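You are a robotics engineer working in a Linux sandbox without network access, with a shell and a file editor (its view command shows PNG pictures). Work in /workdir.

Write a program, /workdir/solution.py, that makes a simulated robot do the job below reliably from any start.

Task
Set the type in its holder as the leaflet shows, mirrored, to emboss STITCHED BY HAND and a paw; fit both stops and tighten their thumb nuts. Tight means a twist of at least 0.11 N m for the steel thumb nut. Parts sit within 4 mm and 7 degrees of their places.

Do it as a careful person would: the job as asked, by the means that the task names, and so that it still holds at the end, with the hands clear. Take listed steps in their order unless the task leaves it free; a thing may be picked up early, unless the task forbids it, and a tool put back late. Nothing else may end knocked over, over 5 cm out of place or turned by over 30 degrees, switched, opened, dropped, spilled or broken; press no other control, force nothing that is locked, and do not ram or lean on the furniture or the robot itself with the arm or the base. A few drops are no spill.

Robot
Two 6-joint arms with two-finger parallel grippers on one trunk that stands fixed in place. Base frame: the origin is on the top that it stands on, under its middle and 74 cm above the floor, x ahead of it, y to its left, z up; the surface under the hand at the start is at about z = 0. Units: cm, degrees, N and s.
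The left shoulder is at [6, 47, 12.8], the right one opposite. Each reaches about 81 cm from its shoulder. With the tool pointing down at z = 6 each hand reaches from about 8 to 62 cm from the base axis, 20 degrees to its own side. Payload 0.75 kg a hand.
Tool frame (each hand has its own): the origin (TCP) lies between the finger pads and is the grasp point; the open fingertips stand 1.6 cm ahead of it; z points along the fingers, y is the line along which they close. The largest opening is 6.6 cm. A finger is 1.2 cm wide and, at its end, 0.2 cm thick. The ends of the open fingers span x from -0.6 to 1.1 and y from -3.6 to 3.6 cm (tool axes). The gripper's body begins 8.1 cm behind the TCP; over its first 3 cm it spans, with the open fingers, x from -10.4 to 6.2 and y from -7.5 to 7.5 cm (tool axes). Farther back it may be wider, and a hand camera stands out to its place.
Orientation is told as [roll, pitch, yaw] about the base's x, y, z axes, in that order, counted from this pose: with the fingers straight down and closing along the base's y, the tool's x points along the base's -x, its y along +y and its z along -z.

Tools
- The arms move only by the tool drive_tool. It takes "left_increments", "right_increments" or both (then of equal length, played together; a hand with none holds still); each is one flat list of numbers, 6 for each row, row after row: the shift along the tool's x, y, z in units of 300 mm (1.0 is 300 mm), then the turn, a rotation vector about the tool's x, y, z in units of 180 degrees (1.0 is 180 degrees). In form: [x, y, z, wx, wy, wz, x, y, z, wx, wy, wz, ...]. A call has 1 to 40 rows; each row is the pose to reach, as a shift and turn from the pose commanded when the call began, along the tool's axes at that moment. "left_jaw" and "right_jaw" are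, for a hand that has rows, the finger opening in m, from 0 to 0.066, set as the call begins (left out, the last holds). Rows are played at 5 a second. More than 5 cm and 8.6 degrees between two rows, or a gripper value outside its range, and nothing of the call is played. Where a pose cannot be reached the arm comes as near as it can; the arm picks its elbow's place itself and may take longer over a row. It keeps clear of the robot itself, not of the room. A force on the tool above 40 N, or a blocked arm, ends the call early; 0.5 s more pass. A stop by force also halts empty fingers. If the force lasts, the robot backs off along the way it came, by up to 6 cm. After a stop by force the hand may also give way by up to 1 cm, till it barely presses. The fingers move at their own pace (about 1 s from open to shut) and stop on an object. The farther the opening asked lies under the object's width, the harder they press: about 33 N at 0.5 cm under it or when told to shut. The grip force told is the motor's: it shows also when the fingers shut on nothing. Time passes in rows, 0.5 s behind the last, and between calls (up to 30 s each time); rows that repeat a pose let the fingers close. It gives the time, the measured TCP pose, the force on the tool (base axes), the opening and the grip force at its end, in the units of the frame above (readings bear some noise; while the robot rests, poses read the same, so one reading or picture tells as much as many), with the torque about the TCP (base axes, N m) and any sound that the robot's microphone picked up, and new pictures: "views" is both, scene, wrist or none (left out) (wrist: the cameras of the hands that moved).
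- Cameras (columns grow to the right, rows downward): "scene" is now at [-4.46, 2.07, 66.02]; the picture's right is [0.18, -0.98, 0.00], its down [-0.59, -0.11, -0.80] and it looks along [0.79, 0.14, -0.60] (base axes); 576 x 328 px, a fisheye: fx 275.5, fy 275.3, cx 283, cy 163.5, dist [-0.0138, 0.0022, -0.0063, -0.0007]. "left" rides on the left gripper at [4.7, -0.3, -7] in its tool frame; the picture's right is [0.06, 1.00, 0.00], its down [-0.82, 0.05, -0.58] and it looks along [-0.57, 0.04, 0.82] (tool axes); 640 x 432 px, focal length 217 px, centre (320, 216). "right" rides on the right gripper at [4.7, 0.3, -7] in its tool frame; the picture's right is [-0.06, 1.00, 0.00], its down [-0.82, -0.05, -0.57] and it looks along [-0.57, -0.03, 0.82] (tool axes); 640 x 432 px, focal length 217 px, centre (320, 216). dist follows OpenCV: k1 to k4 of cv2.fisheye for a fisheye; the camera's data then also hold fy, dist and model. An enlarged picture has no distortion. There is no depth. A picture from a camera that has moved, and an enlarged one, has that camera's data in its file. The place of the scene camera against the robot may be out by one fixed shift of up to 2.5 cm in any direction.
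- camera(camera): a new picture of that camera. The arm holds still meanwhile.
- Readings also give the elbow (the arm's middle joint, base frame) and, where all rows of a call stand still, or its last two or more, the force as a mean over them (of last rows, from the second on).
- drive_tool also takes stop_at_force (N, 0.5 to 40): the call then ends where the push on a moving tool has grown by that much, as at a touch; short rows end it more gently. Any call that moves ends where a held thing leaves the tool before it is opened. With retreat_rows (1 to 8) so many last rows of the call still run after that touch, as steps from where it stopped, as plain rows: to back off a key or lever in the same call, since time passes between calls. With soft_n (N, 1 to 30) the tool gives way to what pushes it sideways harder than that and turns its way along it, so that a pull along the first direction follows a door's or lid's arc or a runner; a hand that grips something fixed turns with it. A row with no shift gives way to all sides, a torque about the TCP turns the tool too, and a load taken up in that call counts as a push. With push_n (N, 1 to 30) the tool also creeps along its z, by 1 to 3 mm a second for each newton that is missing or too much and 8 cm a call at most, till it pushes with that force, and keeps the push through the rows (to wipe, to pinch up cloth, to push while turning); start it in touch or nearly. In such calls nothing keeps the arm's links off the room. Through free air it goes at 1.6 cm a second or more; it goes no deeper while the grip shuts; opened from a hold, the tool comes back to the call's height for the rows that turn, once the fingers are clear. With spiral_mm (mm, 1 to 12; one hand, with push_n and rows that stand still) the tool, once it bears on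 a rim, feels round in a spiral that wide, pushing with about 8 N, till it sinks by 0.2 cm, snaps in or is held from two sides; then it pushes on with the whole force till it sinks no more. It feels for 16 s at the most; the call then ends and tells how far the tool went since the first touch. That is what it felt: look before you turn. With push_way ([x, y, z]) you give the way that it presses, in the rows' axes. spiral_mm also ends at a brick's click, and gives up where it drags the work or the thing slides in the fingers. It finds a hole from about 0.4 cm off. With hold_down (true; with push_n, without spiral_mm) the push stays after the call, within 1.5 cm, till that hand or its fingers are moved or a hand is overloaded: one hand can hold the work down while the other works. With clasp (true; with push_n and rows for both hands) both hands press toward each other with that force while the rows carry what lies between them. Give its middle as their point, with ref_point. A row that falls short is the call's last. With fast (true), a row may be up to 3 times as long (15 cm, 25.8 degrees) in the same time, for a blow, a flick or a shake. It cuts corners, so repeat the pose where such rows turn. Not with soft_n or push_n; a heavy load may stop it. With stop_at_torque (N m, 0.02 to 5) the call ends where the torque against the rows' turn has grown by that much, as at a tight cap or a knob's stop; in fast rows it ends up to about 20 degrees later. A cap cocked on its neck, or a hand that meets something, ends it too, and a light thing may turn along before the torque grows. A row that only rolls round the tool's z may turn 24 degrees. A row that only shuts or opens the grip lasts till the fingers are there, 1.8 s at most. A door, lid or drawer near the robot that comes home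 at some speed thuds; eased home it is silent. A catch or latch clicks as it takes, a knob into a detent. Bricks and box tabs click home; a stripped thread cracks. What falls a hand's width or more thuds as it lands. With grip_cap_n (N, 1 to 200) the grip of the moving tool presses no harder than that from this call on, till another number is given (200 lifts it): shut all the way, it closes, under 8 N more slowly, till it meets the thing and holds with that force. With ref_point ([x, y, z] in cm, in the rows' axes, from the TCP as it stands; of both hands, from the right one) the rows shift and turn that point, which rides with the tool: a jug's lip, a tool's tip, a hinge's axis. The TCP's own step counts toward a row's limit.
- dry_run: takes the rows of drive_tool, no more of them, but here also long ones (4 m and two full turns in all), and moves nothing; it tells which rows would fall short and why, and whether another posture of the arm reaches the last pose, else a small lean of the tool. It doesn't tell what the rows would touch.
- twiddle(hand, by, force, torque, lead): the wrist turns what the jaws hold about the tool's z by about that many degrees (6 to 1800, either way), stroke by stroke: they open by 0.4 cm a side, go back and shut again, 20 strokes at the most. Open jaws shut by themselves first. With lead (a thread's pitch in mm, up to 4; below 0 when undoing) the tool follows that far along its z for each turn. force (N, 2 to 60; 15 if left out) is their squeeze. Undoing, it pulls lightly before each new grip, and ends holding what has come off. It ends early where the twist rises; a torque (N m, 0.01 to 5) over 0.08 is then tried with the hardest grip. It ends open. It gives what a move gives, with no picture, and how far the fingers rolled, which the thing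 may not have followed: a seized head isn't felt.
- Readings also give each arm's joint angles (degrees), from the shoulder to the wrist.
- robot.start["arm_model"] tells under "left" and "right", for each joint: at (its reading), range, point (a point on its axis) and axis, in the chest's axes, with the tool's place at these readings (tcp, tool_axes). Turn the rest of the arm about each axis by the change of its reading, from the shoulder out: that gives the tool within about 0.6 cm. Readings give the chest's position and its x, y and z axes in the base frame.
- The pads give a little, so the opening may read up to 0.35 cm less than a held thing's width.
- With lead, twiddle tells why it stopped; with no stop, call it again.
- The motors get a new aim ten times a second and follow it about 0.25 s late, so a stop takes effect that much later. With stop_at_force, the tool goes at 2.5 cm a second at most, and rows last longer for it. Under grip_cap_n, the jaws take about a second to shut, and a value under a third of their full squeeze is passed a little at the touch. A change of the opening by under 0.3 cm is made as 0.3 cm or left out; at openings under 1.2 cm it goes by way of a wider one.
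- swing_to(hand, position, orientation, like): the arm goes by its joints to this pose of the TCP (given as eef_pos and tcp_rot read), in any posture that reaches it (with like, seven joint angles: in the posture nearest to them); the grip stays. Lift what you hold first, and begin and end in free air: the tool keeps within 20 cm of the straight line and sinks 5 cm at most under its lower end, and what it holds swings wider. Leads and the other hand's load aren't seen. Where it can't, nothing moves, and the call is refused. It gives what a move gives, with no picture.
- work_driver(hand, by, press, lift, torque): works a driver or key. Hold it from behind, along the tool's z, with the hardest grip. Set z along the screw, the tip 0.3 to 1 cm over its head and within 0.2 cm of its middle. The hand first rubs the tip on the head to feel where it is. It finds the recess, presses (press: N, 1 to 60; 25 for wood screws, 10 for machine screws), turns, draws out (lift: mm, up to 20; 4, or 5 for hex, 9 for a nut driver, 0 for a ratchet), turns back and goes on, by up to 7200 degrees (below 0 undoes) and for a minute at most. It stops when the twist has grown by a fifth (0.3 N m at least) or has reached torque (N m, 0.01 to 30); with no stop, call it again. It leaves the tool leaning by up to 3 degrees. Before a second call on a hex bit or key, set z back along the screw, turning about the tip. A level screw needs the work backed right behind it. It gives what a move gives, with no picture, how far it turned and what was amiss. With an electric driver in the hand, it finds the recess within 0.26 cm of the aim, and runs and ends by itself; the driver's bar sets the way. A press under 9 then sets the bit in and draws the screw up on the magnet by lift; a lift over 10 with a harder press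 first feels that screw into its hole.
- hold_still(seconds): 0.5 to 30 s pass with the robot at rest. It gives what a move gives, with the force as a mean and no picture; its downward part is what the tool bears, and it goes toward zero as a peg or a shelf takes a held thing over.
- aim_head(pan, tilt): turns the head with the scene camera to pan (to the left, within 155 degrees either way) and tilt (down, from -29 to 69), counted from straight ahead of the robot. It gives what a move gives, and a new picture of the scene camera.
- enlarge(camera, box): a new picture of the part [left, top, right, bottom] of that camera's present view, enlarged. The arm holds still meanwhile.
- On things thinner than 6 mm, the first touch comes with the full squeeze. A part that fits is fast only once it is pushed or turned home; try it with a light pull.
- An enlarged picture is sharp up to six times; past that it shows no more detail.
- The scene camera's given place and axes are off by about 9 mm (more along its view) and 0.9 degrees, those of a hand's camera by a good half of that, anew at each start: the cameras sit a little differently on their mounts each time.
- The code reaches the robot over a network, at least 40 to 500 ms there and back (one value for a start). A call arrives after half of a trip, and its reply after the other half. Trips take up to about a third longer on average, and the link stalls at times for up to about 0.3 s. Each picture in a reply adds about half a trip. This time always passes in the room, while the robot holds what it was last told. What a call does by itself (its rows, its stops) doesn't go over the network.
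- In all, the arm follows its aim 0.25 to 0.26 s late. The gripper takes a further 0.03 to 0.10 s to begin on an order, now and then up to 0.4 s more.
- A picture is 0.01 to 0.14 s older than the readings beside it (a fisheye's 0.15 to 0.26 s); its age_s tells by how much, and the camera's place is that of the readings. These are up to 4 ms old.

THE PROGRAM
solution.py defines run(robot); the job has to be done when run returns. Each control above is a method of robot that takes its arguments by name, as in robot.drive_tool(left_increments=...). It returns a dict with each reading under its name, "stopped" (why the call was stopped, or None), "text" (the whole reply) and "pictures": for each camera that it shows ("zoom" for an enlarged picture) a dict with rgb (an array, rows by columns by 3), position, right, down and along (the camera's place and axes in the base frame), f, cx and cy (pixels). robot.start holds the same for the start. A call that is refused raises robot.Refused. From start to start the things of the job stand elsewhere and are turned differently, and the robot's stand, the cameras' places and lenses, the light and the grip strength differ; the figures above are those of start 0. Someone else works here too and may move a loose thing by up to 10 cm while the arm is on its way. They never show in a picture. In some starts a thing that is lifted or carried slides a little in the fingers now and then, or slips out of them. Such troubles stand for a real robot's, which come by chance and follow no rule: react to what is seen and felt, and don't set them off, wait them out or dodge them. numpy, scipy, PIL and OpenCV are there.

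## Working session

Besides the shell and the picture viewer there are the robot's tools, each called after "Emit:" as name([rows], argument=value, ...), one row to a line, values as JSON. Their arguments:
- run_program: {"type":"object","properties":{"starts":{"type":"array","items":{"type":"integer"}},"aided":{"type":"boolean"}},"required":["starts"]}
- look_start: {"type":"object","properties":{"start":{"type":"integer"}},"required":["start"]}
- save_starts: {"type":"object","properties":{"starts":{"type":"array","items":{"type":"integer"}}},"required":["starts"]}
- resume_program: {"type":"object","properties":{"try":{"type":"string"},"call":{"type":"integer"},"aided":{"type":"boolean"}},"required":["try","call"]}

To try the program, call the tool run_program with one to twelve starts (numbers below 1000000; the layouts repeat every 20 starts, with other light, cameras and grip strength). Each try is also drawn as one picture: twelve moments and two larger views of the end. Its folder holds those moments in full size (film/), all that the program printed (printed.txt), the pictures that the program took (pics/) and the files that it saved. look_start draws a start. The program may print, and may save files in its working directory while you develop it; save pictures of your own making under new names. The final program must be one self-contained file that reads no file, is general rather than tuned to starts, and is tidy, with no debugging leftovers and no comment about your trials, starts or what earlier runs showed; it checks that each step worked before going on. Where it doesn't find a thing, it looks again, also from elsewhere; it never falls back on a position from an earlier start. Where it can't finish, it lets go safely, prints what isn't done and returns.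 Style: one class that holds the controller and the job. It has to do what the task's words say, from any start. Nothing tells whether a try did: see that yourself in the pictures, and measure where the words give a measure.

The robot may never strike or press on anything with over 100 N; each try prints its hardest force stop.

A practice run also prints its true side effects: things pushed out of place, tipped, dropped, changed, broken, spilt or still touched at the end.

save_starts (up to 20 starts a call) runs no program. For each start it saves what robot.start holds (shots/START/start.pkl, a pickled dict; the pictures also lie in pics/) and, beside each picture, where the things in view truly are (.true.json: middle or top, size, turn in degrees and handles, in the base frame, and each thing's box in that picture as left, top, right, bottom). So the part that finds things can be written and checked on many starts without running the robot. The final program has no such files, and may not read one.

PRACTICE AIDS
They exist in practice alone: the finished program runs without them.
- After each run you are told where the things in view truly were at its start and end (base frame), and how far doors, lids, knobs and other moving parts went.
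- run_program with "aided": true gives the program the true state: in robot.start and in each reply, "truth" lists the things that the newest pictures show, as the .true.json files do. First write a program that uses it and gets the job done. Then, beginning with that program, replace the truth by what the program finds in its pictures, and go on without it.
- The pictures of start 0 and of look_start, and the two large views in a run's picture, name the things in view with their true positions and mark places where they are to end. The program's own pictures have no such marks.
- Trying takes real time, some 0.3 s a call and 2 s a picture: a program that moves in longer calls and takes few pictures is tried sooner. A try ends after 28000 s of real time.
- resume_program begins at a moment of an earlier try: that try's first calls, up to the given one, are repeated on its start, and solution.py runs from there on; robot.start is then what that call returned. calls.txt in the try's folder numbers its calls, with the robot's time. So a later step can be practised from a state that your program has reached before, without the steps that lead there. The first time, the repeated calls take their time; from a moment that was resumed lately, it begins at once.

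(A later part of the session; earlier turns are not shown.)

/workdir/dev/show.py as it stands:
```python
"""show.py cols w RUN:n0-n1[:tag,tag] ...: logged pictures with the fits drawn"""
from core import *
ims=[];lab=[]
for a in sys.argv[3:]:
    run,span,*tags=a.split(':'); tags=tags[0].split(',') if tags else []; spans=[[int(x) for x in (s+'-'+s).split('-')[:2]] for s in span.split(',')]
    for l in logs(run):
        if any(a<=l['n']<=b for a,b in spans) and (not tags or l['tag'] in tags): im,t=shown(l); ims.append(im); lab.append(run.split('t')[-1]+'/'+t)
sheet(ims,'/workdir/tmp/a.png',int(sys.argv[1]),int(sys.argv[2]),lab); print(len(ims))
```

Emit:
run_program(starts=[70,89,95,82,84,85,86,87,92,94,98,99], aided=true)

```text
start 70: the program ran to its end; ended at 1740 s after 1575 calls; force stops 0; side effects: none; picture: runs/022_start70/film.png
truly, at the start (base frame, cm): type holder middle [37.5, 3.4, 1.4], turned 176.0 degrees; letter s block middle [47.2, -43.3, 0.8], turned 27.0 degrees; letter t block middle [36.0, 25.2, 2.0], turned -163.0 degrees; letter i block middle [27.2, -23.4, 2.0], turned -163.0 degrees; letter t block middle [37.2, 36.1, 2.0], turned -112.0 degrees; letter c block middle [31.6, 16.2, 2.0], turned -70.0 degrees; letter h block middle [31.2, -40.5, 2.0], turned -106.0 degrees; letter e block middle [42.2, 39.2, 0.7], turned 99.0 degrees; letter d block middle [26.9, -17.6, 2.0], turned 66.0 degrees; letter b block middle [38.7, -30.1, 2.0], turned -50.0 degrees; letter y block middle [32.7, 32.7, 2.0], turned 45.0 degrees; space block middle [26.6, 36.5, 1.7], turned 175.0 degrees; letter h block middle [30.8, -34.0, 2.0], turned -10.0 degrees; letter a block middle [36.9, -38.2, 2.0], turned -9.0 degrees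; letter n block middle [48.7, 22.2, 1.0], turned 88.0 degrees; letter d block middle [44.2, -31.9, 2.0], turned -11.0 degrees
truly, at the end (base frame, cm): type holder middle [35.4, 7.2, 1.4], turned -180.0 degrees; letter s block middle [27.9, 4.9, 2.0], turned -179.0 degrees; letter c block middle [33.5, 5.0, 2.0], turned -179.0 degrees; letter h block middle [35.1, 5.0, 2.0], turned -179.0 degrees; letter e block middle [36.6, 5.0, 2.0], turned -179.0 degrees; letter d block middle [36.4, 9.4, 2.0], turned -180.0 degrees; letter b block middle [27.8, 9.4, 2.0], turned -180.0 degrees; letter h block middle [31.6, 9.4, 2.0], turned -179.0 degrees; letter d block middle [38.1, 5.0, 2.0], turned -179.0 degrees; paw block middle [38.1, 9.4, 2.0], turned -179.0 degrees; blue line stop middle [41.4, 5.1, 1.3], turned -180.0 degrees; blue line stop middle [41.3, 9.4, 1.3], turned -180.0 degrees; steel thumb nut middle [42.6, 5.1, 2.3], turned 48.0 degrees; steel thumb nut middle [42.5, 9.5, 2.3], turned 38.0 degrees; second type board middle [32.5, -28.5, 0.4], turned -90.0 degrees; first type board middle [32.5, 24.5, 0.4], turned -90.0 degrees
 217   335 Setback: stopped in row 7 (right hand): the held thing left the tool; the commanded pose 
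 796   975 Setback: stopped in row 3 (right hand): the held thing left the tool; the commanded pose 
1090  1276 Setback: the fingers did not close on the nut
1575  1740 The type is set and both nuts are tight.
1575  1740 real 2067 cpu 89 done 20 twist 0.19 0.19

start 89: the program ran to its end; ended at 2279 s after 1628 calls; force stops 0; side effects: none; picture: runs/022_start89/film.png
truly, at the start (base frame, cm): type holder middle [36.6, -1.1, 1.4], turned -149.0 degrees; letter s block middle [45.3, -27.6, 2.0], turned -165.0 degrees; letter t block middle [35.2, 26.3, 2.0], turned -81.0 degrees; letter i block middle [41.8, -32.1, 2.0], turned 178.0 degrees; letter t block middle [26.7, 12.6, 2.0], turned 86.0 degrees; letter c block middle [41.2, 11.8, 2.0], turned -87.0 degrees; letter h block middle [39.3, -40.5, 2.0], turned -74.0 degrees; letter e block middle [47.4, 32.6, 0.7], turned 82.0 degrees; letter d block middle [40.1, -28.2, 2.0], turned 139.0 degrees; letter b block middle [40.0, -19.0, 2.0], turned 87.0 degrees; letter y block middle [30.5, 17.5, 2.0], turned -17.0 degrees; space block middle [37.5, 12.9, 1.7], turned 171.0 degrees; letter h block middle [46.0, -32.8, 2.0], turned -18.0 degrees; letter a block middle [48.6, -39.2, 1.0], turned 67.0 degrees; letter n block middle [32.9, 9.7, 1.0], turned 14.0 degrees; letter d block middle [35.4, -14.8, 1.0], turned -170.0 degrees
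truly, at the end (base frame, cm): type holder middle [35.5, 0.6, 1.4], turned -140.0 degrees; letter s block middle [31.2, -5.9, 2.0], turned -140.0 degrees; letter t block middle [32.3, -4.9, 2.0], turned -140.0 degrees; letter i block middle [33.3, -4.1, 2.0], turned -140.0 degrees; letter t block middle [34.3, -3.3, 2.0], turned -140.0 degrees; letter c block middle [35.4, -2.3, 2.0], turned -140.0 degrees; letter h block middle [31.2, -0.1, 2.0], turned -140.0 degrees; letter e block middle [37.8, -0.3, 2.0], turned -141.0 degrees; letter d block middle [39.0, 0.6, 2.0], turned -141.0 degrees; letter b block middle [28.3, -2.5, 2.0], turned -140.0 degrees; letter y block middle [29.4, -1.6, 2.0], turned -140.0 degrees; space block middle [30.3, -0.8, 1.7], turned -140.0 degrees; letter h block middle [36.7, -1.3, 2.0], turned -140.0 degrees; letter a block middle [32.5, 0.9, 2.0], turned -140.0 degrees; letter n block middle [33.7, 1.9, 2.0], turned -140.0 degrees; letter d block middle [34.9, 3.0, 2.0], turned -140.0 degrees
 161   255 Setback: the holder is not where it was
 218   349 Setback: the T is not to be seen in the fingers
1039  1532 Setback: the fingers did not close on the stop
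1628  2279 The type is set and both nuts are tight.
1628  2279 real 2540 cpu 98 done 20 twist 0.19 0.21

start 95: the program ran to its end; ended at 1478 s after 1539 calls; force stops 0; side effects: none; picture: runs/022_start95/film.png
truly, at the start (base frame, cm): type holder middle [32.7, -4.2, 1.4], turned 176.0 degrees; letter s block middle [29.6, -38.6, 2.0], turned -93.0 degrees; letter t block middle [45.0, 29.2, 2.0], turned -167.0 degrees; letter i block middle [39.4, -42.6, 0.5], turned 89.0 degrees; letter t block middle [34.5, 12.6, 2.0], turned 29.0 degrees; letter c block middle [34.3, 33.9, 2.0], turned -20.0 degrees; letter h block middle [29.4, -30.1, 2.0], turned -28.0 degrees; letter e block middle [40.7, 19.9, 2.0], turned -145.0 degrees; letter d block middle [46.1, -16.1, 0.8], turned 92.0 degrees; letter b block middle [40.6, -34.3, 2.0], turned 11.0 degrees; letter y block middle [34.7, 22.8, 2.0], turned -138.0 degrees; space block middle [44.4, 17.7, 1.7], turned 149.0 degrees; letter h block middle [43.4, -42.2, 0.8], turned 175.0 degrees; letter a block middle [30.3, -21.2, 2.0], turned 46.0 degrees; letter n block middle [43.1, 36.5, 2.0], turned 2.0 degrees; letter d block middle [36.2, -34.9, 2.0], turned 96.0 degrees
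truly, at the end (base frame, cm): type holder middle [32.0, -5.7, 1.4], turned 168.0 degrees; letter s block middle [24.3, -6.2, 2.0], turned 168.0 degrees; letter t block middle [25.7, -6.5, 2.0], turned 168.0 degrees; letter i block middle [26.9, -6.8, 2.0], turned -12.0 degrees; letter t block middle [28.2, -7.1, 2.0], turned 168.0 degrees; letter c block middle [29.7, -7.4, 2.0], turned 168.0 degrees; letter h block middle [31.3, -7.7, 2.0], turned 168.0 degrees; letter e block middle [32.8, -8.1, 2.0], turned 168.0 degrees; letter d block middle [33.6, -3.7, 2.0], turned 168.0 degrees; letter b block middle [25.1, -1.9, 2.0], turned 168.0 degrees; letter y block middle [26.6, -2.2, 2.0], turned 168.0 degrees; space block middle [27.7, -2.5, 1.7], turned 168.0 degrees; letter h block middle [28.9, -2.7, 2.0], turned 168.0 degrees; letter a block middle [30.4, -3.1, 2.0], turned 168.0 degrees; letter n block middle [32.0, -3.4, 2.0], turned -12.0 degrees; letter d block middle [34.2, -8.4, 2.0], turned 168.0 degrees
 876   893 Setback: the paw does not go into its place
1539  1478 The type is set and both nuts are tight.
1539  1478 real 1905 cpu 83 done 20 twist 0.19 0.20

start 82: the program ran to its end; ended at 2137 s after 1543 calls; force stops 0; side effects: none; picture: runs/022_start82/film.png
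truly, at the start (base frame, cm): type holder middle [31.1, 3.1, 1.4], turned 9.0 degrees; letter s block middle [47.0, -20.5, 1.0], turned 77.0 degrees; letter t block middle [48.5, 21.8, 1.0], turned 109.0 degrees; letter i block middle [33.8, -40.8, 2.0], turned -102.0 degrees; letter t block middle [39.2, 25.9, 2.0], turned 42.0 degrees; letter c block middle [30.7, 32.0, 2.0], turned -28.0 degrees; letter h block middle [31.2, -18.0, 2.0], turned 127.0 degrees; letter e block middle [30.6, 15.1, 2.0], turned 98.0 degrees; letter d block middle [43.9, -39.9, 2.0], turned -77.0 degrees; letter b block middle [40.2, -29.2, 2.0], turned -85.0 degrees; letter y block middle [44.5, 27.0, 2.0], turned -55.0 degrees; space block middle [27.2, 25.4, 1.7], turned -93.0 degrees; letter h block middle [44.4, -24.8, 2.0], turned 26.0 degrees; letter a block middle [30.1, -27.1, 2.0], turned 68.0 degrees; letter n block middle [45.0, 11.3, 2.0], turned 98.0 degrees; letter d block middle [36.1, -22.9, 2.0], turned 80.0 degrees
truly, at the end (base frame, cm): type holder middle [30.7, 4.1, 1.4], turned 2.0 degrees; letter s block middle [38.1, 6.6, 2.0], turned 2.0 degrees; letter t block middle [34.1, 6.5, 2.0], turned 2.0 degrees; letter i block middle [35.3, 6.5, 2.0], turned -178.0 degrees; letter t block middle [36.6, 6.5, 2.0], turned 2.0 degrees; letter c block middle [32.5, 6.4, 2.0], turned 2.0 degrees; letter h block middle [30.9, 6.4, 2.0], turned 2.0 degrees; letter e block middle [29.4, 6.3, 2.0], turned 2.0 degrees; letter d block middle [29.7, 1.9, 2.0], turned 2.0 degrees; letter b block middle [38.3, 2.2, 2.0], turned 2.0 degrees; letter y block middle [36.9, 2.1, 2.0], turned 2.0 degrees; space block middle [35.7, 2.2, 1.7], turned -178.0 degrees; letter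 h block middle [34.5, 2.1, 2.0], turned 2.0 degrees; letter a block middle [32.9, 2.0, 2.0], turned 2.0 degrees; letter n block middle [31.3, 2.0, 2.0], turned 2.0 degrees; letter d block middle [27.9, 6.3, 2.0], turned 2.0 degrees
 123   191 Setback: the 1.5 is not where it was
1543  2137 The type is set and both nuts are tight.
1543  2137 real 2599 cpu 78 done 20 twist 0.25 0.20

start 84: the program ran to its end; ended at 1835 s after 1585 calls; force stops 0; side effects: none; picture: runs/022_start84/film.png
truly, at the start (base frame, cm): type holder middle [32.5, -2.0, 1.4], turned -90.0 degrees; letter s block middle [27.3, -29.7, 2.0], turned -82.0 degrees; letter t block middle [26.8, 24.8, 2.0], turned 121.0 degrees; letter i block middle [38.7, -30.7, 2.0], turned 125.0 degrees; letter t block middle [29.9, 33.8, 2.0], turned -83.0 degrees; letter c block middle [27.8, 29.6, 2.0], turned 91.0 degrees; letter h block middle [37.7, -36.4, 2.0], turned -79.0 degrees; letter e block middle [44.6, 21.1, 2.0], turned -177.0 degrees; letter d block middle [30.2, -25.1, 2.0], turned 126.0 degrees; letter b block middle [47.0, -27.9, 0.7], turned 168.0 degrees; letter y block middle [35.1, 24.6, 2.0], turned -98.0 degrees; space block middle [43.8, 17.1, 1.7], turned -32.0 degrees; letter h block middle [29.0, -41.0, 2.0], turned -14.0 degrees; letter a block middle [37.5, -20.5, 2.0], turned -134.0 degrees; letter n block middle [30.4, 13.0, 2.0], turned 109.0 degrees; letter d block middle [36.0, -40.2, 2.0], turned 154.0 degrees
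truly, at the end (base frame, cm): type holder middle [32.1, -1.6, 1.4], turned -88.0 degrees; letter s block middle [34.6, -8.9, 2.0], turned -88.0 degrees; letter t block middle [34.4, -4.9, 2.0], turned -88.0 degrees; letter i block middle [34.5, -6.2, 2.0], turned 92.0 degrees; letter t block middle [34.5, -7.4, 2.0], turned -88.0 degrees; letter c block middle [34.3, -3.4, 2.0], turned -88.0 degrees; letter h block middle [34.3, -1.8, 2.0], turned -88.0 degrees; letter e block middle [34.2, -0.3, 2.0], turned -87.0 degrees; letter d block middle [34.1, 1.2, 2.0], turned -88.0 degrees; letter b block middle [30.1, -9.2, 2.0], turned -88.0 degrees; letter y block middle [30.1, -7.7, 2.0], turned -88.0 degrees; space block middle [30.0, -6.6, 1.7], turned 92.0 degrees; letter h block middle [30.0, -5.4, 2.0], turned -88.0 degrees; letter a block middle [29.9, -3.8, 2.0], turned -88.0 degrees; letter n block middle [29.9, -2.2, 2.0], turned 92.0 degrees; letter d block middle [29.8, -0.6, 2.0], turned -88.0 degrees
 162   191 Setback: stopped in row 6 (left hand): the held thing left the tool; the commanded pose i
 602   776 Setback: stopped in row 8 (left hand): the held thing left the tool; the commanded pose i
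 817  1027 Setback: stopped in row 3 (left hand): the held thing left the tool; the commanded pose i
1585  1835 The type is set and both nuts are tight.
1585  1835 real 2185 cpu 89 done 20 twist 0.21 0.19

start 85: the program ran to its end; ended at 1664 s after 1368 calls; force stops 0; side effects: none; picture: runs/022_start85/film.png
truly, at the start (base frame, cm): type holder middle [31.8, 0.1, 1.4], turned 39.0 degrees; letter s block middle [45.1, -29.5, 2.0], turned -90.0 degrees; letter t block middle [38.4, 13.3, 2.0], turned 171.0 degrees; letter i block middle [31.0, -36.8, 2.0], turned 49.0 degrees; letter t block middle [35.1, 36.1, 2.0], turned -99.0 degrees; letter c block middle [45.5, 14.4, 2.0], turned 40.0 degrees; letter h block middle [41.5, -24.8, 2.0], turned 117.0 degrees; letter e block middle [40.1, 22.0, 2.0], turned -122.0 degrees; letter d block middle [28.7, -43.4, 1.0], turned 20.0 degrees; letter b block middle [37.9, -19.3, 2.0], turned 149.0 degrees; letter y block middle [40.4, 28.0, 2.0], turned 164.0 degrees; space block middle [42.2, 36.0, 1.7], turned 97.0 degrees; letter h block middle [34.2, -33.3, 2.0], turned 101.0 degrees; letter a block middle [24.4, -13.8, 0.8], turned -65.0 degrees; letter n block middle [26.8, 36.5, 2.0], turned 96.0 degrees; letter d block middle [30.7, -23.9, 2.0], turned -63.0 degrees
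truly, at the end (base frame, cm): type holder middle [31.7, -0.5, 1.4], turned 40.0 degrees; letter s block middle [35.9, 6.0, 2.0], turned 40.0 degrees; letter t block middle [32.9, 3.4, 2.0], turned 40.0 degrees; letter i block middle [33.8, 4.2, 2.0], turned -140.0 degrees; letter t block middle [34.8, 5.0, 2.0], turned 40.0 degrees; letter c block middle [31.7, 2.4, 2.0], turned 40.0 degrees; letter h block middle [30.5, 1.4, 2.0], turned 40.0 degrees; letter e block middle [29.3, 0.4, 2.0], turned 40.0 degrees; letter d block middle [32.3, -2.9, 2.0], turned 40.0 degrees; letter b block middle [38.8, 2.7, 2.0], turned 40.0 degrees; letter y block middle [37.7, 1.8, 2.0], turned 40.0 degrees; space block middle [36.8, 1.0, 1.7], turned 40.0 degrees; letter h block middle [35.9, 0.3, 2.0], turned 40.0 degrees; letter a block middle [34.7, -0.8, 2.0], turned 40.0 degrees; letter n block middle [33.5, -1.8, 2.0], turned 40.0 degrees; letter d block middle [28.2, -0.6, 2.0], turned 40.0 degrees
 555   702 Setback: the H is not where it was
1368  1664 The type is set and both nuts are tight.
1368  1664 real 2129 cpu 71 done 20 twist 0.17 0.15

start 86: the program ran to its end; ended at 2373 s after 1812 calls; force stops 0; side effects: none; picture: runs/022_start86/film.png
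truly, at the start (base frame, cm): type holder middle [31.4, 0.8, 1.4], turned -13.0 degrees; letter s block middle [40.1, -15.0, 2.0], turned -61.0 degrees; letter t block middle [38.1, 16.3, 2.0], turned -94.0 degrees; letter i block middle [27.1, -26.9, 2.0], turned 158.0 degrees; letter t block middle [36.7, 36.9, 2.0], turned 122.0 degrees; letter c block middle [41.1, 12.1, 2.0], turned 130.0 degrees; letter h block middle [41.2, -25.9, 2.0], turned -34.0 degrees; letter e block middle [31.6, 32.7, 2.0], turned 163.0 degrees; letter d block middle [41.0, -38.5, 2.0], turned 110.0 degrees; letter b block middle [31.5, -32.1, 2.0], turned 125.0 degrees; letter y block middle [39.4, 32.7, 2.0], turned 11.0 degrees; space block middle [33.7, 12.4, 1.7], turned -132.0 degrees; letter h block middle [36.2, -42.5, 1.0], turned -172.0 degrees; letter a block middle [35.9, -36.1, 2.0], turned 140.0 degrees; letter n block middle [38.3, 26.9, 2.0], turned -176.0 degrees; letter d block middle [32.7, -15.6, 2.0], turned 137.0 degrees
truly, at the end (base frame, cm): type holder middle [31.2, 1.1, 1.4], turned -13.0 degrees; letter s block middle [39.0, 1.5, 2.0], turned -14.0 degrees; letter t block middle [35.1, 2.4, 2.0], turned -13.0 degrees; letter i block middle [36.3, 2.2, 2.0], turned 167.0 degrees; letter t block middle [37.5, 1.9, 2.0], turned -13.0 degrees; letter c block middle [33.5, 2.8, 2.0], turned -14.0 degrees; letter h block middle [32.0, 3.2, 2.0], turned -14.0 degrees; letter d block middle [29.0, 3.9, 2.0], turned -13.0 degrees; letter b block middle [38.0, -2.7, 2.0], turned -13.0 degrees; letter y block middle [36.6, -2.4, 2.0], turned -13.0 degrees; space block middle [35.5, -2.2, 1.7], turned 167.0 degrees; letter h block middle [34.3, -1.9, 2.0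], turned -13.0 degrees; letter a block middle [32.8, -1.5, 2.0], turned -13.0 degrees; letter n block middle [31.2, -1.2, 2.0], turned 167.0 degrees; letter d block middle [29.6, -0.8, 2.0], turned -13.0 degrees; paw block middle [28.1, -0.4, 2.0], turned -13.0 degrees
 435   662 Setback: stopped in row 9 (left hand): the held thing left the tool; the commanded pose i
 479   713 Setback: the Y is not to be seen in the fingers
 831  1203 Setback: stopped in row 3 (left hand): the held thing left the tool; the commanded pose i
1202  1670 Setback: the nut is not to be seen on its stud
1309  1796 Setback: the nut is not in sight
1419  1930 Setback: the nut is not in sight
1482  1999 Setback: stopped in row 12 (right hand): the arm was blocked (forearm on something outsid
1583  2125 Setback: the nut is not in sight
1691  2252 Setback: the nut is not in sight
1779  2347 Setback: row 1 steps farther than a row can; nothing moved
1781  2350 Setback: row 1 steps farther than a row can; nothing moved
1783  2351 Setback: row 1 steps farther than a row can; nothing moved
1785  2353 Setback: row 1 steps farther than a row can; nothing moved
1786  2353 Setback: row 1 steps farther than a row can; nothing moved
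1788  2354 Setback: row 1 steps farther than a row can; nothing moved
1790  2356 Setback: row 1 steps farther than a row can; nothing moved
1792  2358 Setback: row 1 steps farther than a row can; nothing moved
1793  2358 Setback: row 1 steps farther than a row can; nothing moved
1795  2359 Setback: row 1 steps farther than a row can; nothing moved
1797  2361 Setback: row 1 steps farther than a row can; nothing moved
1799  2362 Setback: row 1 steps farther than a row can; nothing moved
1800  2362 Setback: row 1 steps farther than a row can; nothing moved
1802  2364 Setback: row 1 steps farther than a row can; nothing moved
1804  2366 Setback: row 1 steps farther than a row can; nothing moved
1806  2368 Setback: row 1 steps farther than a row can; nothing moved
1808  2369 Setback: row 1 steps farther than a row can; nothing moved
1810  2370 Setback: row 1 steps farther than a row can; nothing moved
1812  2372 Setback: row 1 steps farther than a row can; nothing moved
1812  2372 Not done: nut
1812  2372 real 2506 cpu 122 done 19 twist 0.18 0.00

start 87: the program ran to its end; ended at 1388 s after 1426 calls; force stops 0; side effects: none; picture: runs/022_start87/film.png
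truly, at the start (base frame, cm): type holder middle [37.4, -3.2, 1.4], turned -90.0 degrees; letter s block middle [45.7, -23.9, 2.0], turned -173.0 degrees; letter t block middle [28.5, 13.8, 2.0], turned 164.0 degrees; letter i block middle [41.9, -31.4, 2.0], turned -123.0 degrees; letter t block middle [26.8, 30.4, 2.0], turned -59.0 degrees; letter c block middle [45.4, 38.8, 0.8], turned -19.0 degrees; letter h block middle [31.6, -38.2, 2.0], turned -66.0 degrees; letter e block middle [31.7, 21.1, 2.0], turned 111.0 degrees; letter d block middle [38.2, -40.3, 2.0], turned 132.0 degrees; letter b block middle [34.8, -34.4, 2.0], turned 155.0 degrees; letter y block middle [35.9, 21.1, 2.0], turned 0.0 degrees; space block middle [32.6, 30.0, 1.7], turned -1.0 degrees; letter h block middle [26.6, -16.7, 2.0], turned -127.0 degrees; letter a block middle [37.6, -16.9, 2.0], turned -48.0 degrees; letter n block middle [27.6, 34.7, 2.0], turned -156.0 degrees; letter d block middle [29.7, -27.0, 2.0], turned -169.0 degrees
truly, at the end (base frame, cm): type holder middle [36.9, -3.7, 1.4], turned -88.0 degrees; letter s block middle [39.4, -11.0, 2.0], turned -88.0 degrees; letter t block middle [39.3, -9.5, 2.0], turned -88.0 degrees; letter i block middle [39.3, -8.3, 2.0], turned -88.0 degrees; letter t block middle [39.2, -7.0, 2.0], turned -88.0 degrees; letter c block middle [39.2, -5.5, 2.0], turned -88.0 degrees; letter h block middle [34.8, -7.4, 2.0], turned -88.0 degrees; letter e block middle [39.1, -2.4, 2.0], turned -88.0 degrees; letter d block middle [39.1, -0.9, 2.0], turned -89.0 degrees; letter b block middle [35.0, -11.2, 2.0], turned -88.0 degrees; letter y block middle [34.9, -9.8, 2.0], turned -88.0 degrees; space block middle [34.9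, -8.6, 1.7], turned -88.0 degrees; letter h block middle [39.2, -3.9, 2.0], turned -88.0 degrees; letter a block middle [34.8, -5.8, 2.0], turned -88.0 degrees; letter n block middle [34.8, -4.2, 2.0], turned -88.0 degrees; letter d block middle [34.7, -2.6, 2.0], turned -88.0 degrees
 339   401 Setback: stopped in row 7 (right hand): the held thing left the tool; the commanded pose 
1426  1388 The type is set and both nuts are tight.
1426  1388 real 1779 cpu 76 done 20 twist 0.18 0.24

start 92: the program ran to its end; ended at 1527 s after 1420 calls; force stops 0; side effects: none; picture: runs/022_start92/film.png
truly, at the start (base frame, cm): type holder middle [32.5, -2.0, 1.4], turned -90.0 degrees; letter s block middle [26.2, -25.1, 2.0], turned 2.0 degrees; letter i block middle [43.4, -31.6, 2.0], turned -129.0 degrees; letter t block middle [32.5, 35.1, 2.0], turned -1.0 degrees; letter c block middle [32.1, 30.9, 2.0], turned -114.0 degrees; letter h block middle [33.7, -18.5, 2.0], turned -48.0 degrees; letter e block middle [30.4, 18.9, 2.0], turned -45.0 degrees; letter d block middle [32.0, -35.6, 2.0], turned -136.0 degrees; letter b block middle [46.5, -36.5, 1.0], turned -104.0 degrees; letter y block middle [47.2, 18.0, 0.8], turned 91.0 degrees; space block middle [44.0, 12.8, 1.7], turned -80.0 degrees; letter h block middle [41.9, -24.2, 2.0], turned -161.0 degrees; letter a block middle [38.0, -41.2, 2.0], turned -54.0 degrees; letter n block middle [30.1, 23.5, 2.0], turned 73.0 degrees; letter d block middle [40.2, -21.0, 2.0], turned 100.0 degrees; paw block middle [27.2, 28.0, 2.0], turned -25.0 degrees
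truly, at the end (base frame, cm): type holder middle [32.4, -1.7, 1.4], turned -89.0 degrees; letter s block middle [34.7, -9.1, 2.0], turned -89.0 degrees; letter t block middle [34.6, -5.1, 2.0], turned -89.0 degrees; letter i block middle [34.6, -6.4, 2.0], turned -89.0 degrees; letter t block middle [34.6, -7.6, 2.0], turned -89.0 degrees; letter c block middle [34.6, -3.6, 2.0], turned -89.0 degrees; letter h block middle [30.2, -5.4, 2.0], turned -89.0 degrees; letter e block middle [34.5, -0.5, 2.0], turned -89.0 degrees; letter d block middle [30.1, -0.6, 2.0], turned -89.0 degrees; letter b block middle [30.3, -9.2, 2.0], turned -89.0 degrees; letter y block middle [30.2, -7.8, 2.0], turned -89.0 degrees; space block middle [30.2, -6.6, 1.7], turned 91.0 degrees; letter h block middle [34.5, -2.0, 2.0], turned -89.0 degrees; letter a block middle [30.2, -3.8, 2.0], turned -89.0 degrees; letter n block middle [30.1, -2.2, 2.0], turned 91.0 degrees; letter d block middle [34.5, 1.0, 2.0], turned -89.0 degrees
1420  1527 The type is set and both nuts are tight.
1420  1527 real 1881 cpu 80 done 20 twist 0.20 0.20

start 94: the program ran to its end; ended at 1902 s after 1637 calls; force stops 0; side effects: none; picture: runs/022_start94/film.png
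truly, at the start (base frame, cm): type holder middle [32.5, -2.0, 1.4], turned -90.0 degrees; letter s block middle [28.1, -38.7, 2.0], turned 54.0 degrees; letter t block middle [39.2, 36.1, 2.0], turned -174.0 degrees; letter i block middle [31.0, -28.9, 2.0], turned 145.0 degrees; letter t block middle [40.2, 9.0, 0.8], turned -88.0 degrees; letter c block middle [40.7, 21.6, 2.0], turned 151.0 degrees; letter h block middle [47.3, -26.0, 1.5], turned -128.0 degrees; letter e block middle [34.0, 37.5, 1.2], turned 86.0 degrees; letter d block middle [43.3, -39.6, 2.0], turned -164.0 degrees; letter b block middle [39.9, -13.4, 0.7], turned 3.0 degrees; letter y block middle [25.9, 25.8, 2.0], turned -127.0 degrees; space block middle [38.2, 28.9, 1.7], turned -112.0 degrees; letter h block middle [47.4, -34.9, 1.0], turned -98.0 degrees; letter a block middle [31.7, -21.8, 2.0], turned -1.0 degrees; letter n block middle [44.9, 13.0, 2.0], turned 86.0 degrees; letter d block middle [36.0, -25.4, 2.0], turned -115.0 degrees
truly, at the end (base frame, cm): type holder middle [32.0, -1.3, 1.4], turned -88.0 degrees; letter s block middle [34.5, -8.7, 2.0], turned -88.0 degrees; letter t block middle [34.4, -7.2, 2.0], turned -88.0 degrees; letter i block middle [34.4, -5.9, 2.0], turned 92.0 degrees; letter t block middle [34.3, -4.7, 2.0], turned -88.0 degrees; letter c block middle [34.2, -3.1, 2.0], turned -88.0 degrees; letter h block middle [34.2, -1.5, 2.0], turned 92.0 degrees; letter e block middle [34.1, 0.0, 2.0], turned -88.0 degrees; letter d block middle [34.0, 1.5, 2.0], turned -88.0 degrees; letter b block middle [30.0, -8.9, 2.0], turned -88.0 degrees; letter y block middle [30.0, -7.4, 2.0], turned -88.0 degrees; space block middle [30.0, -6.3, 1.7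], turned -88.0 degrees; letter h block middle [29.9, -5.1, 2.0], turned -88.0 degrees; letter a block middle [29.9, -3.5, 2.0], turned -88.0 degrees; letter n block middle [29.8, -1.9, 2.0], turned 92.0 degrees; letter d block middle [29.7, -0.3, 2.0], turned -88.0 degrees
 312   426 Setback: stopped in row 3 (right hand): the held thing left the tool; the commanded pose 
 341   460 Setback: stopped in row 16 (right hand): the held thing left the tool; the commanded pose
 674   874 Setback: the space has slipped out of the fingers
1637  1902 The type is set and both nuts are tight.
1637  1902 real 2332 cpu 96 done 20 twist 0.19 0.17

start 98: the program ran to its end; ended at 1969 s after 1596 calls; force stops 0; side effects: none; picture: runs/022_start98/film.png
truly, at the start (base frame, cm): type holder middle [37.0, -0.7, 1.4], turned 176.0 degrees; letter s block middle [26.4, -27.6, 2.0], turned -96.0 degrees; letter t block middle [42.4, 12.3, 2.0], turned -177.0 degrees; letter i block middle [46.1, -28.5, 0.5], turned 35.0 degrees; letter t block middle [28.3, 12.7, 2.0], turned 75.0 degrees; letter c block middle [38.0, 13.4, 2.0], turned 123.0 degrees; letter h block middle [42.4, -24.7, 2.0], turned 126.0 degrees; letter e block middle [35.8, 38.5, 0.7], turned -5.0 degrees; letter d block middle [26.9, -31.4, 2.0], turned 149.0 degrees; letter b block middle [42.3, -37.3, 2.0], turned -178.0 degrees; letter y block middle [48.6, 29.9, 0.8], turned 173.0 degrees; space block middle [45.3, 39.0, 0.4], turned 25.0 degrees; letter h block middle [44.4, -17.8, 2.0], turned 32.0 degrees; letter a block middle [30.6, -23.1, 2.0], turned -43.0 degrees; letter n block middle [31.1, 20.7, 2.0], turned 133.0 degrees; letter d block middle [37.0, -29.3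, 2.0], turned -81.0 degrees
truly, at the end (base frame, cm): type holder middle [33.6, 0.5, 1.4], turned 176.0 degrees; letter s block middle [26.0, -1.2, 2.0], turned 176.0 degrees; letter t block middle [27.5, -1.2, 2.0], turned 176.0 degrees; letter i block middle [28.8, -1.3, 2.0], turned -4.0 degrees; letter t block middle [30.0, -1.4, 2.0], turned 176.0 degrees; letter c block middle [31.6, -1.6, 2.0], turned 176.0 degrees; letter h block middle [33.2, -1.7, 2.0], turned 176.0 degrees; letter e block middle [34.7, -1.8, 2.0], turned 176.0 degrees; letter d block middle [36.2, -1.9, 2.0], turned 175.0 degrees; letter b block middle [26.3, 3.2, 2.0], turned 176.0 degrees; letter y block middle [27.8, 3.1, 2.0], turned 176.0 degrees; space block middle [28.9, 3.1, 1.7], turned -4.0 degrees; letter h block middle [30.1, 3.0, 2.0], turned 176.0 degrees; letter a block middle [31.7, 2.8, 2.0], turned 176.0 degrees; letter n block middle [33.3, 2.7, 2.0], turned 176.0 degrees; letter d block middle [34.9, 2.6, 2.0], turned 176.0 degrees
 138   192 Setback: stopped in row 3 (right hand): the held thing left the tool; the commanded pose 
 160   219 Setback: stopped in row 9 (right hand): the held thing left the tool; the commanded pose 
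1596  1969 The type is set and both nuts are tight.
1596  1969 real 2538 cpu 343 done 20 twist 0.16 0.17

start 99: the program ran to its end; ended at 1623 s after 1386 calls; force stops 0; side effects: none; picture: runs/022_start99/film.png
truly, at the start (base frame, cm): type holder middle [29.4, 0.4, 1.4], turned 10.0 degrees; letter s block middle [31.1, -16.3, 2.0], turned 139.0 degrees; letter t block middle [44.9, 33.0, 2.0], turned 53.0 degrees; letter i block middle [44.7, -30.9, 2.0], turned 89.0 degrees; letter t block middle [45.3, 39.7, 1.0], turned -2.0 degrees; letter c block middle [45.5, 17.0, 2.0], turned 100.0 degrees; letter h block middle [44.5, -36.8, 2.0], turned -120.0 degrees; letter e block middle [35.1, 35.5, 2.0], turned -91.0 degrees; letter d block middle [37.4, -21.7, 2.0], turned 100.0 degrees; letter b block middle [32.2, -21.8, 2.0], turned -112.0 degrees; letter y block middle [33.6, 16.5, 2.0], turned 6.0 degrees; space block middle [45.9, 28.0, 1.7], turned -62.0 degrees; letter h block middle [42.3, -27.8, 2.0], turned -177.0 degrees; letter a block middle [30.3, -37.7, 2.0], turned 67.0 degrees; letter n block middle [29.3, 19.3, 2.0], turned -163.0 degrees; letter d block middle [31.0, -30.6, 2.0], turned 57.0 degrees
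truly, at the end (base frame, cm): type holder middle [28.9, 0.4, 1.4], turned 8.0 degrees; letter s block middle [36.0, 3.7, 2.0], turned 8.0 degrees; letter t block middle [34.5, 3.4, 2.0], turned 8.0 degrees; letter i block middle [33.2, 3.3, 2.0], turned -172.0 degrees; letter t block middle [32.0, 3.1, 2.0], turned 8.0 degrees; letter c block middle [30.5, 2.9, 2.0], turned 8.0 degrees; letter h block middle [32.9, -1.2, 2.0], turned 8.0 degrees; letter e block middle [27.4, 2.4, 2.0], turned 8.0 degrees; letter d block middle [28.1, -1.9, 2.0], turned 8.0 degrees; letter b block middle [36.6, -0.7, 2.0], turned 8.0 degrees; letter y block middle [35.2, -0.9, 2.0], turned 8.0 degrees; space block middle [34.1, -1.0, 1.7], turned -172.0 degrees; letter h block middle [28.9, 2.6, 2.0], turned 8.0 degrees; letter a block middle [31.3, -1.5, 2.0], turned 8.0 degrees; letter n block middle [29.7, -1.7, 2.0], turned -172.0 degrees; letter d block middle [25.9, 2.2, 2.0], turned 8.0 degrees
1386  1622 The type is set and both nuts are tight.
1386  1622 real 2022 cpu 68 done 20 twist 0.16 0.15
```

```bash
cd /workdir && rm -rf runs/022_*/pics; awk '$1>=1075 && $1<=1790' runs/022_start86/trace.txt | grep -vE 'fitted [A-Zps][^t]|late' | cut -c1-200 | head -120
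```

```text
1077  1500   settle 2 [0.14 0.04 0.08] [ 0.03  0.02 -0.05]
1095  1520   stroke 0.034 fr 0.016 grip 32 gap 1.88 [25.04  5.04  4.1 ] over 0.56 [-0.    0.05 -0.12] 0 7 1 2 -1 4 -2 3 7 1 4 8 2 5 7 1
1101  1528  fitted nut [-0.06 -0.05  0.14  0.1   0.09 -0.16] c0.80
1104  1533   settle 2 [ 0.13  0.01 -0.09] [-0.07  0.04 -0.12]
1124  1555   stroke 0.052 fr 0.016 grip 31 gap 1.84 [25.08  5.21  3.88] over 0.36 [-0.09  0.06 -0.1 ] 7 -3 8 .5 .5 .4 4 7 1 5 7 1 -2 -1 4 5 7 8
1130  1563  fitted nut [-0.06 -0.06  0.05 -0.09 -0.08 -0.02] c0.81
1132  1567   settle 1 [ 0.18  0.17 -0.11] [ 0.06  0.03 -0.09]
1152  1589   stroke 0.184 fr 0.016 grip 31 gap 1.84 [25.09  5.25  3.87] over 0.34 [ 0.01 -0.21 -0.08] 8 2 12 .0 .3 .3 9 .7 .8 .-3 4 -1 11 .14 .17 .14 .28 .18
1155  1593 == advance nut
1158  1601   examine [ 41.06 -34.61   1.3 ] nut 1.10 lean 0 rests 1 [ 41.24 -34.69   1.51]
1159  1601  inspect nut -> nut 1.10 lean 0 [ 41.24 -34.69   1.51]
1159  1601  plan right tilt 0 room 0.36 open 3.2 goal None cpu 0.3
1166  1615   load [-0.17 -0.01 -0.   -0.86 -0.07  0.04] c0.69 gap 1.88
1170  1629   gauge nut [-0.12  0.07  4.1 ]
1173  1632   gauge nut [-0.14  0.08  2.92]
1176  1634   gauge nut [-0.14  0.06  1.6 ]
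1179  1637   gauge nut [-0.12  0.05  1.49]
1182  1639   gauge nut [0.03 0.03 1.51]
1183  1642   touch: miss [0.12 0.19 0.37] F [1.5, 4.3, 11.5]
1185  1642   gauge nut [0.05 0.27 0.83]
1188  1650 == advance nut
1201  1670   holder [-0.06 -0.28  0.04 -0.23 -0.25  1.58] c0.66 z 0.13 lean 0.4
1202  1670  fitted nut None c0.10
1202  1670 Setback: the nut is not to be seen on its stud
1208  1680   spot [31.53  1.04] -12 [ 0.09  0.01 -0.13  0.41  0.02  0.23]
1210  1684  look_round [23.87  0.79  5.84] leads 1
1225  1696   holder [ 0.34 -0.14 -0.08  0.25 -0.18  0.26] c0.75 z 0.02 lean 0.7
1253  1725  fitted stop [ 0.06  0.08  0.13 -1.67 -0.89 -0.34] c0.77
1256  1728  fitted stop [-0.    0.03  0.1  -0.24 -0.67  0.58] c0.67
1258  1728  fitted nut [-0.01  0.06  0.09  0.34  0.11 -0.33] c0.83
1260  1728  fitted nut None c0.21
1263  1734  fitted nut None c0.21
1266  1736  fitted nut None c0.23
1266  1736 review wrong ['nut']
1266  1736 == advance nut
1269  1743   examine [ 32.74 -15.85   1.4 ] None
1270  1743  inspect [ 32.74 -15.85   1.4 ] -> None
1270  1743 == advance nut
1275  1750   examine [ 15.75 -42.58   1.4 ] None
1286  1765   examine [44.74 11.43  1.4 ] None
1289  1768   examine [28.11 11.54  1.4 ] None
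1290  1768   examine [29.64 11.37  1.4 ] None
1291  1768   examine [31.4  11.37  1.4 ] None
1297  1779   examine [15.62 42.52  1.4 ] None
1309  1796 Setback: the nut is not in sight
1315  1802   spot [31.5   1.02] -12 [-0.02 -0.09 -0.09 -0.09  0.14  0.13]
1317  1806  look_round [28.11  5.5  21.43] leads 5
1332  1819   holder [ 0.31 -0.08  0.08 -0.01 -0.46  0.51] c0.76 z 0.14 lean 0.5
1358  1846  fitted stop [ 0.06  0.08  0.13 -1.79 -0.81 -0.46] c0.76
1361  1849  fitted stop [ 0.01  0.02  0.11 -2.2  -1.19 -0.07] c0.65
1363  1849  fitted nut [-0.01  0.06  0.09  0.23  0.06 -0.37] c0.83
1363  1849 review wrong []
1363  1849 == advance nut
1365  1855   examine [15.62 42.52  1.4 ] None
1366  1855  inspect [15.62 42.52  1.4 ] -> None
1366  1855 == advance nut
1368  1860   examine [31.4  11.37  1.4 ] None
1369  1860  inspect [31.4  11.37  1.4 ] -> None
1369  1860 == advance nut
1371  1862   examine [28.11 11.54  1.4 ] None
1372  1862  inspect [28.11 11.54  1.4 ] -> None
1372  1862 == advance nut
1374  1867   examine [44.74 11.43  1.4 ] None
1375  1867  inspect [44.74 11.43  1.4 ] -> None
1375  1867 == advance nut
1378  1875   examine [ 15.75 -42.58   1.4 ] None
1380  1875   examine [ 16.29 -49.54   1.4 ] None
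1381  1875   examine [ 16.26 -42.97   1.4 ] None
1382  1875   examine [ 15.37 -41.66   1.4 ] None
1382  1875  inspect [ 15.75 -42.58   1.4 ] -> None
1382  1875 == advance nut
1387  1886   examine [ 15.45 -42.08   1.4 ] None
1388  1886   examine [ 16.4  -42.51   1.4 ] None
1389  1886   examine [  9.55 -36.77   1.4 ] None
1390  1886   examine [ 10.96 -36.85   1.4 ] None
1391  1886   examine [ 15.39 -41.14   1.4 ] None
1407  1912   examine [ 9.75 36.79  1.4 ] None
1408  1912   examine [10.47 36.62  1.4 ] None
1409  1912   examine [15.65 41.77  1.4 ] None
1419  1930 Setback: the nut is not in sight
1425  1935   spot [31.41  1.08] -12 [-0.11 -0.05 -0.03 -0.27 -0.1   0.08]
1427  1939  look_round [26.97  9.11 21.32] leads 4
1470  1980  fitted stop [ 0.06  0.08  0.13 -0.95 -0.92 -0.34] c0.87
1472  1980  fitted stop [ 0.01 -0.01  0.16 -0.44 -0.43  1.01] c0.77
1474  1980  fitted nut [-0.01  0.03  0.13 -0.38  0.2  -0.39] c0.86
1474  1980 review wrong []
1474  1980 == advance nut
1476  1987   examine [15.65 41.77  1.4 ] None
1477  1987  inspect [15.65 41.77  1.4 ] -> None
1477  1987 == advance nut
1479  1992   examine [ 9.75 36.79  1.4 ] None
1480  1992  inspect [ 9.75 36.79  1.4 ] -> None
1480  1992 == advance nut
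1482  1999 STOP drive_tool stopped in row 12 (right hand): the arm was blocked (forearm on something outside); the co
1482  1999 Setback: stopped in row 12 (right hand): the arm was blocked (forearm on something outside); the commanded pose is now the measured one
1484  2002   touch: miss [-0.13 -0.3   0.6 ] F [2.0, 0.0, -7.5]
1488  2007   spot [31.46  0.95] -12 [-0.04 -0.32 -0.01 -0.61  0.22  0.17]
1490  2013  look_round [ 20.69 -53.4   11.53] leads 1
1532  2057  fitted stop [ 0.07  0.08  0.14 -1.88 -0.87 -0.45] c0.76
1535  2060  fitted stop [ 0.02  0.    0.09  0.41 -0.7   0.92] c0.67
1537  2060  fitted nut [-0.01  0.05  0.08  0.49  0.25 -0.4 ] c0.87
1537  2060 review wrong []
1537  2060 == advance nut
1540  2068   examine [ 15.45 -42.08   1.4 ] None
1542  2068   examine [ 16.46 -44.78   1.4 ] None
1543  2068   examine [ 15.28 -41.64   1.4 ] None
1544  2068   examine [ 16.42 -48.99   1.4 ] None
1544  2068  inspect [ 15.45 -42.08   1.4 ] -> None
1544  2068 == advance nut
1559  2093   examine [44.02 11.47  1.4 ] None
1562  2096   examine [27.62 11.56  1.4 ] None
1563  2096   examine [29.01 11.41  1.4 ] None
1564  2096   examine [30.75 11.37  1.4 ] None
1570  2107   examine [ 9.12 36.6   1.4 ] None
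1571  2107   examine [15.75 42.28  1.4 ] None
1583  2125 Setback: the nut is not in sight
1589  2130   spot [31.51  1.02] -12 [-0.01 -0.09 -0.06  0.05  0.06  0.25]
1591  2134  look_round [29.08  5.37 21.33] leads 5
1634  2175  fitted stop [ 0.06  0.09  0.12 -2.32 -0.64 -0.76] c0.79
1637  2179  fitted stop [ 0.02  0.05  0.1  -1.03 -0.86  0.23] c0.64
```

View /workdir/runs/022_start86/film.png

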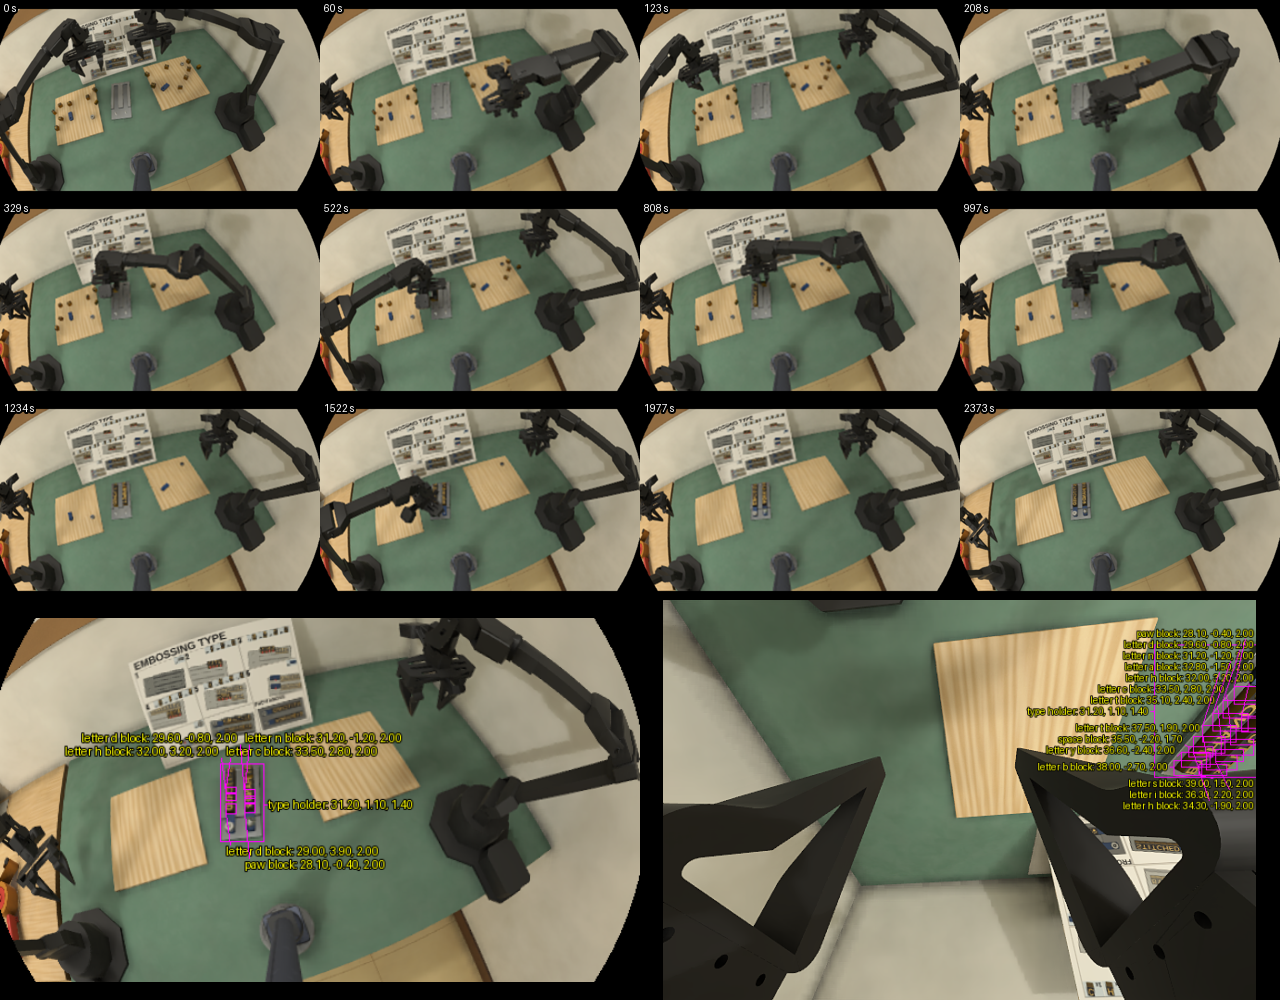

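```bash
cd /workdir && python dev/show.py 4 400 022_start86:1181-1210,1258-1266; awk '$1>=1760 && $1<=1783' runs/022_start86/trace.txt | cut -c1-200; sed -n 1770,1783p runs/022_start86/calls.txt | cut -c1-200
```

```text
16
1761  2326   examine [29.2  11.29  1.4 ] None
1762  2326  inspect [29.2  11.29  1.4 ] -> None
1762  2326 == advance nut
1764  2329   late examine [-0.08 -0.07 -0.06] elbow 101
1764  2329   examine [25.33 11.46  1.4 ] None
1765  2329   late inspect [-0.09 -0.06 -0.06] elbow 101
1765  2329  inspect [25.33 11.46  1.4 ] -> None
1765  2329 == advance nut
1768  2335   late examine [-0.04  0.01 -0.1 ] elbow 140
1768  2335   examine [ 16.21 -42.23   1.4 ] None
1769  2335   late inspect [-0.04  0.01 -0.11] elbow 140
1770  2335   late examine [-0.05  0.   -0.12] elbow 140
1770  2335   examine [ 15.88 -43.01   1.4 ] None
1771  2335   late examine [-0.04  0.   -0.13] elbow 140
1771  2335   examine [ 16.46 -49.22   1.4 ] None
1771  2335  inspect [ 16.21 -42.23   1.4 ] -> None
1771  2335 == advance nut
1774  2343   examine [15.77 41.93  1.4 ] None
1775  2343   late inspect [-0.09  0.03 -0.09] elbow 140
1775  2343  inspect [15.77 41.93  1.4 ] -> None
1775  2343 == advance nut
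1777  2347   examine [ 9.58 36.72  1.4 ] None
1778  2347  inspect [ 9.58 36.72  1.4 ] -> None
1778  2347 == advance nut
1779  2347 Setback: row 1 steps farther than a row can; nothing moved
1781  2350 Setback: row 1 steps farther than a row can; nothing moved
1783  2351 Setback: row 1 steps farther than a row can; nothing moved
1770 2336.8 s enlarge
1771 2337.9 s enlarge
1772 2340.6 s drive_tool
1773 2342.8 s drive_tool
1774 2343.2 s enlarge
1775 2344.2 s camera
1776 2346.8 s drive_tool
1777 2347.2 s enlarge
1778 2347.8 s camera
1779 2349.6 s drive_tool
1780 2351.1 s drive_tool
1781 2352.6 s drive_tool
1782 2354.5 s drive_tool
1783 2356.0 s drive_tool
```

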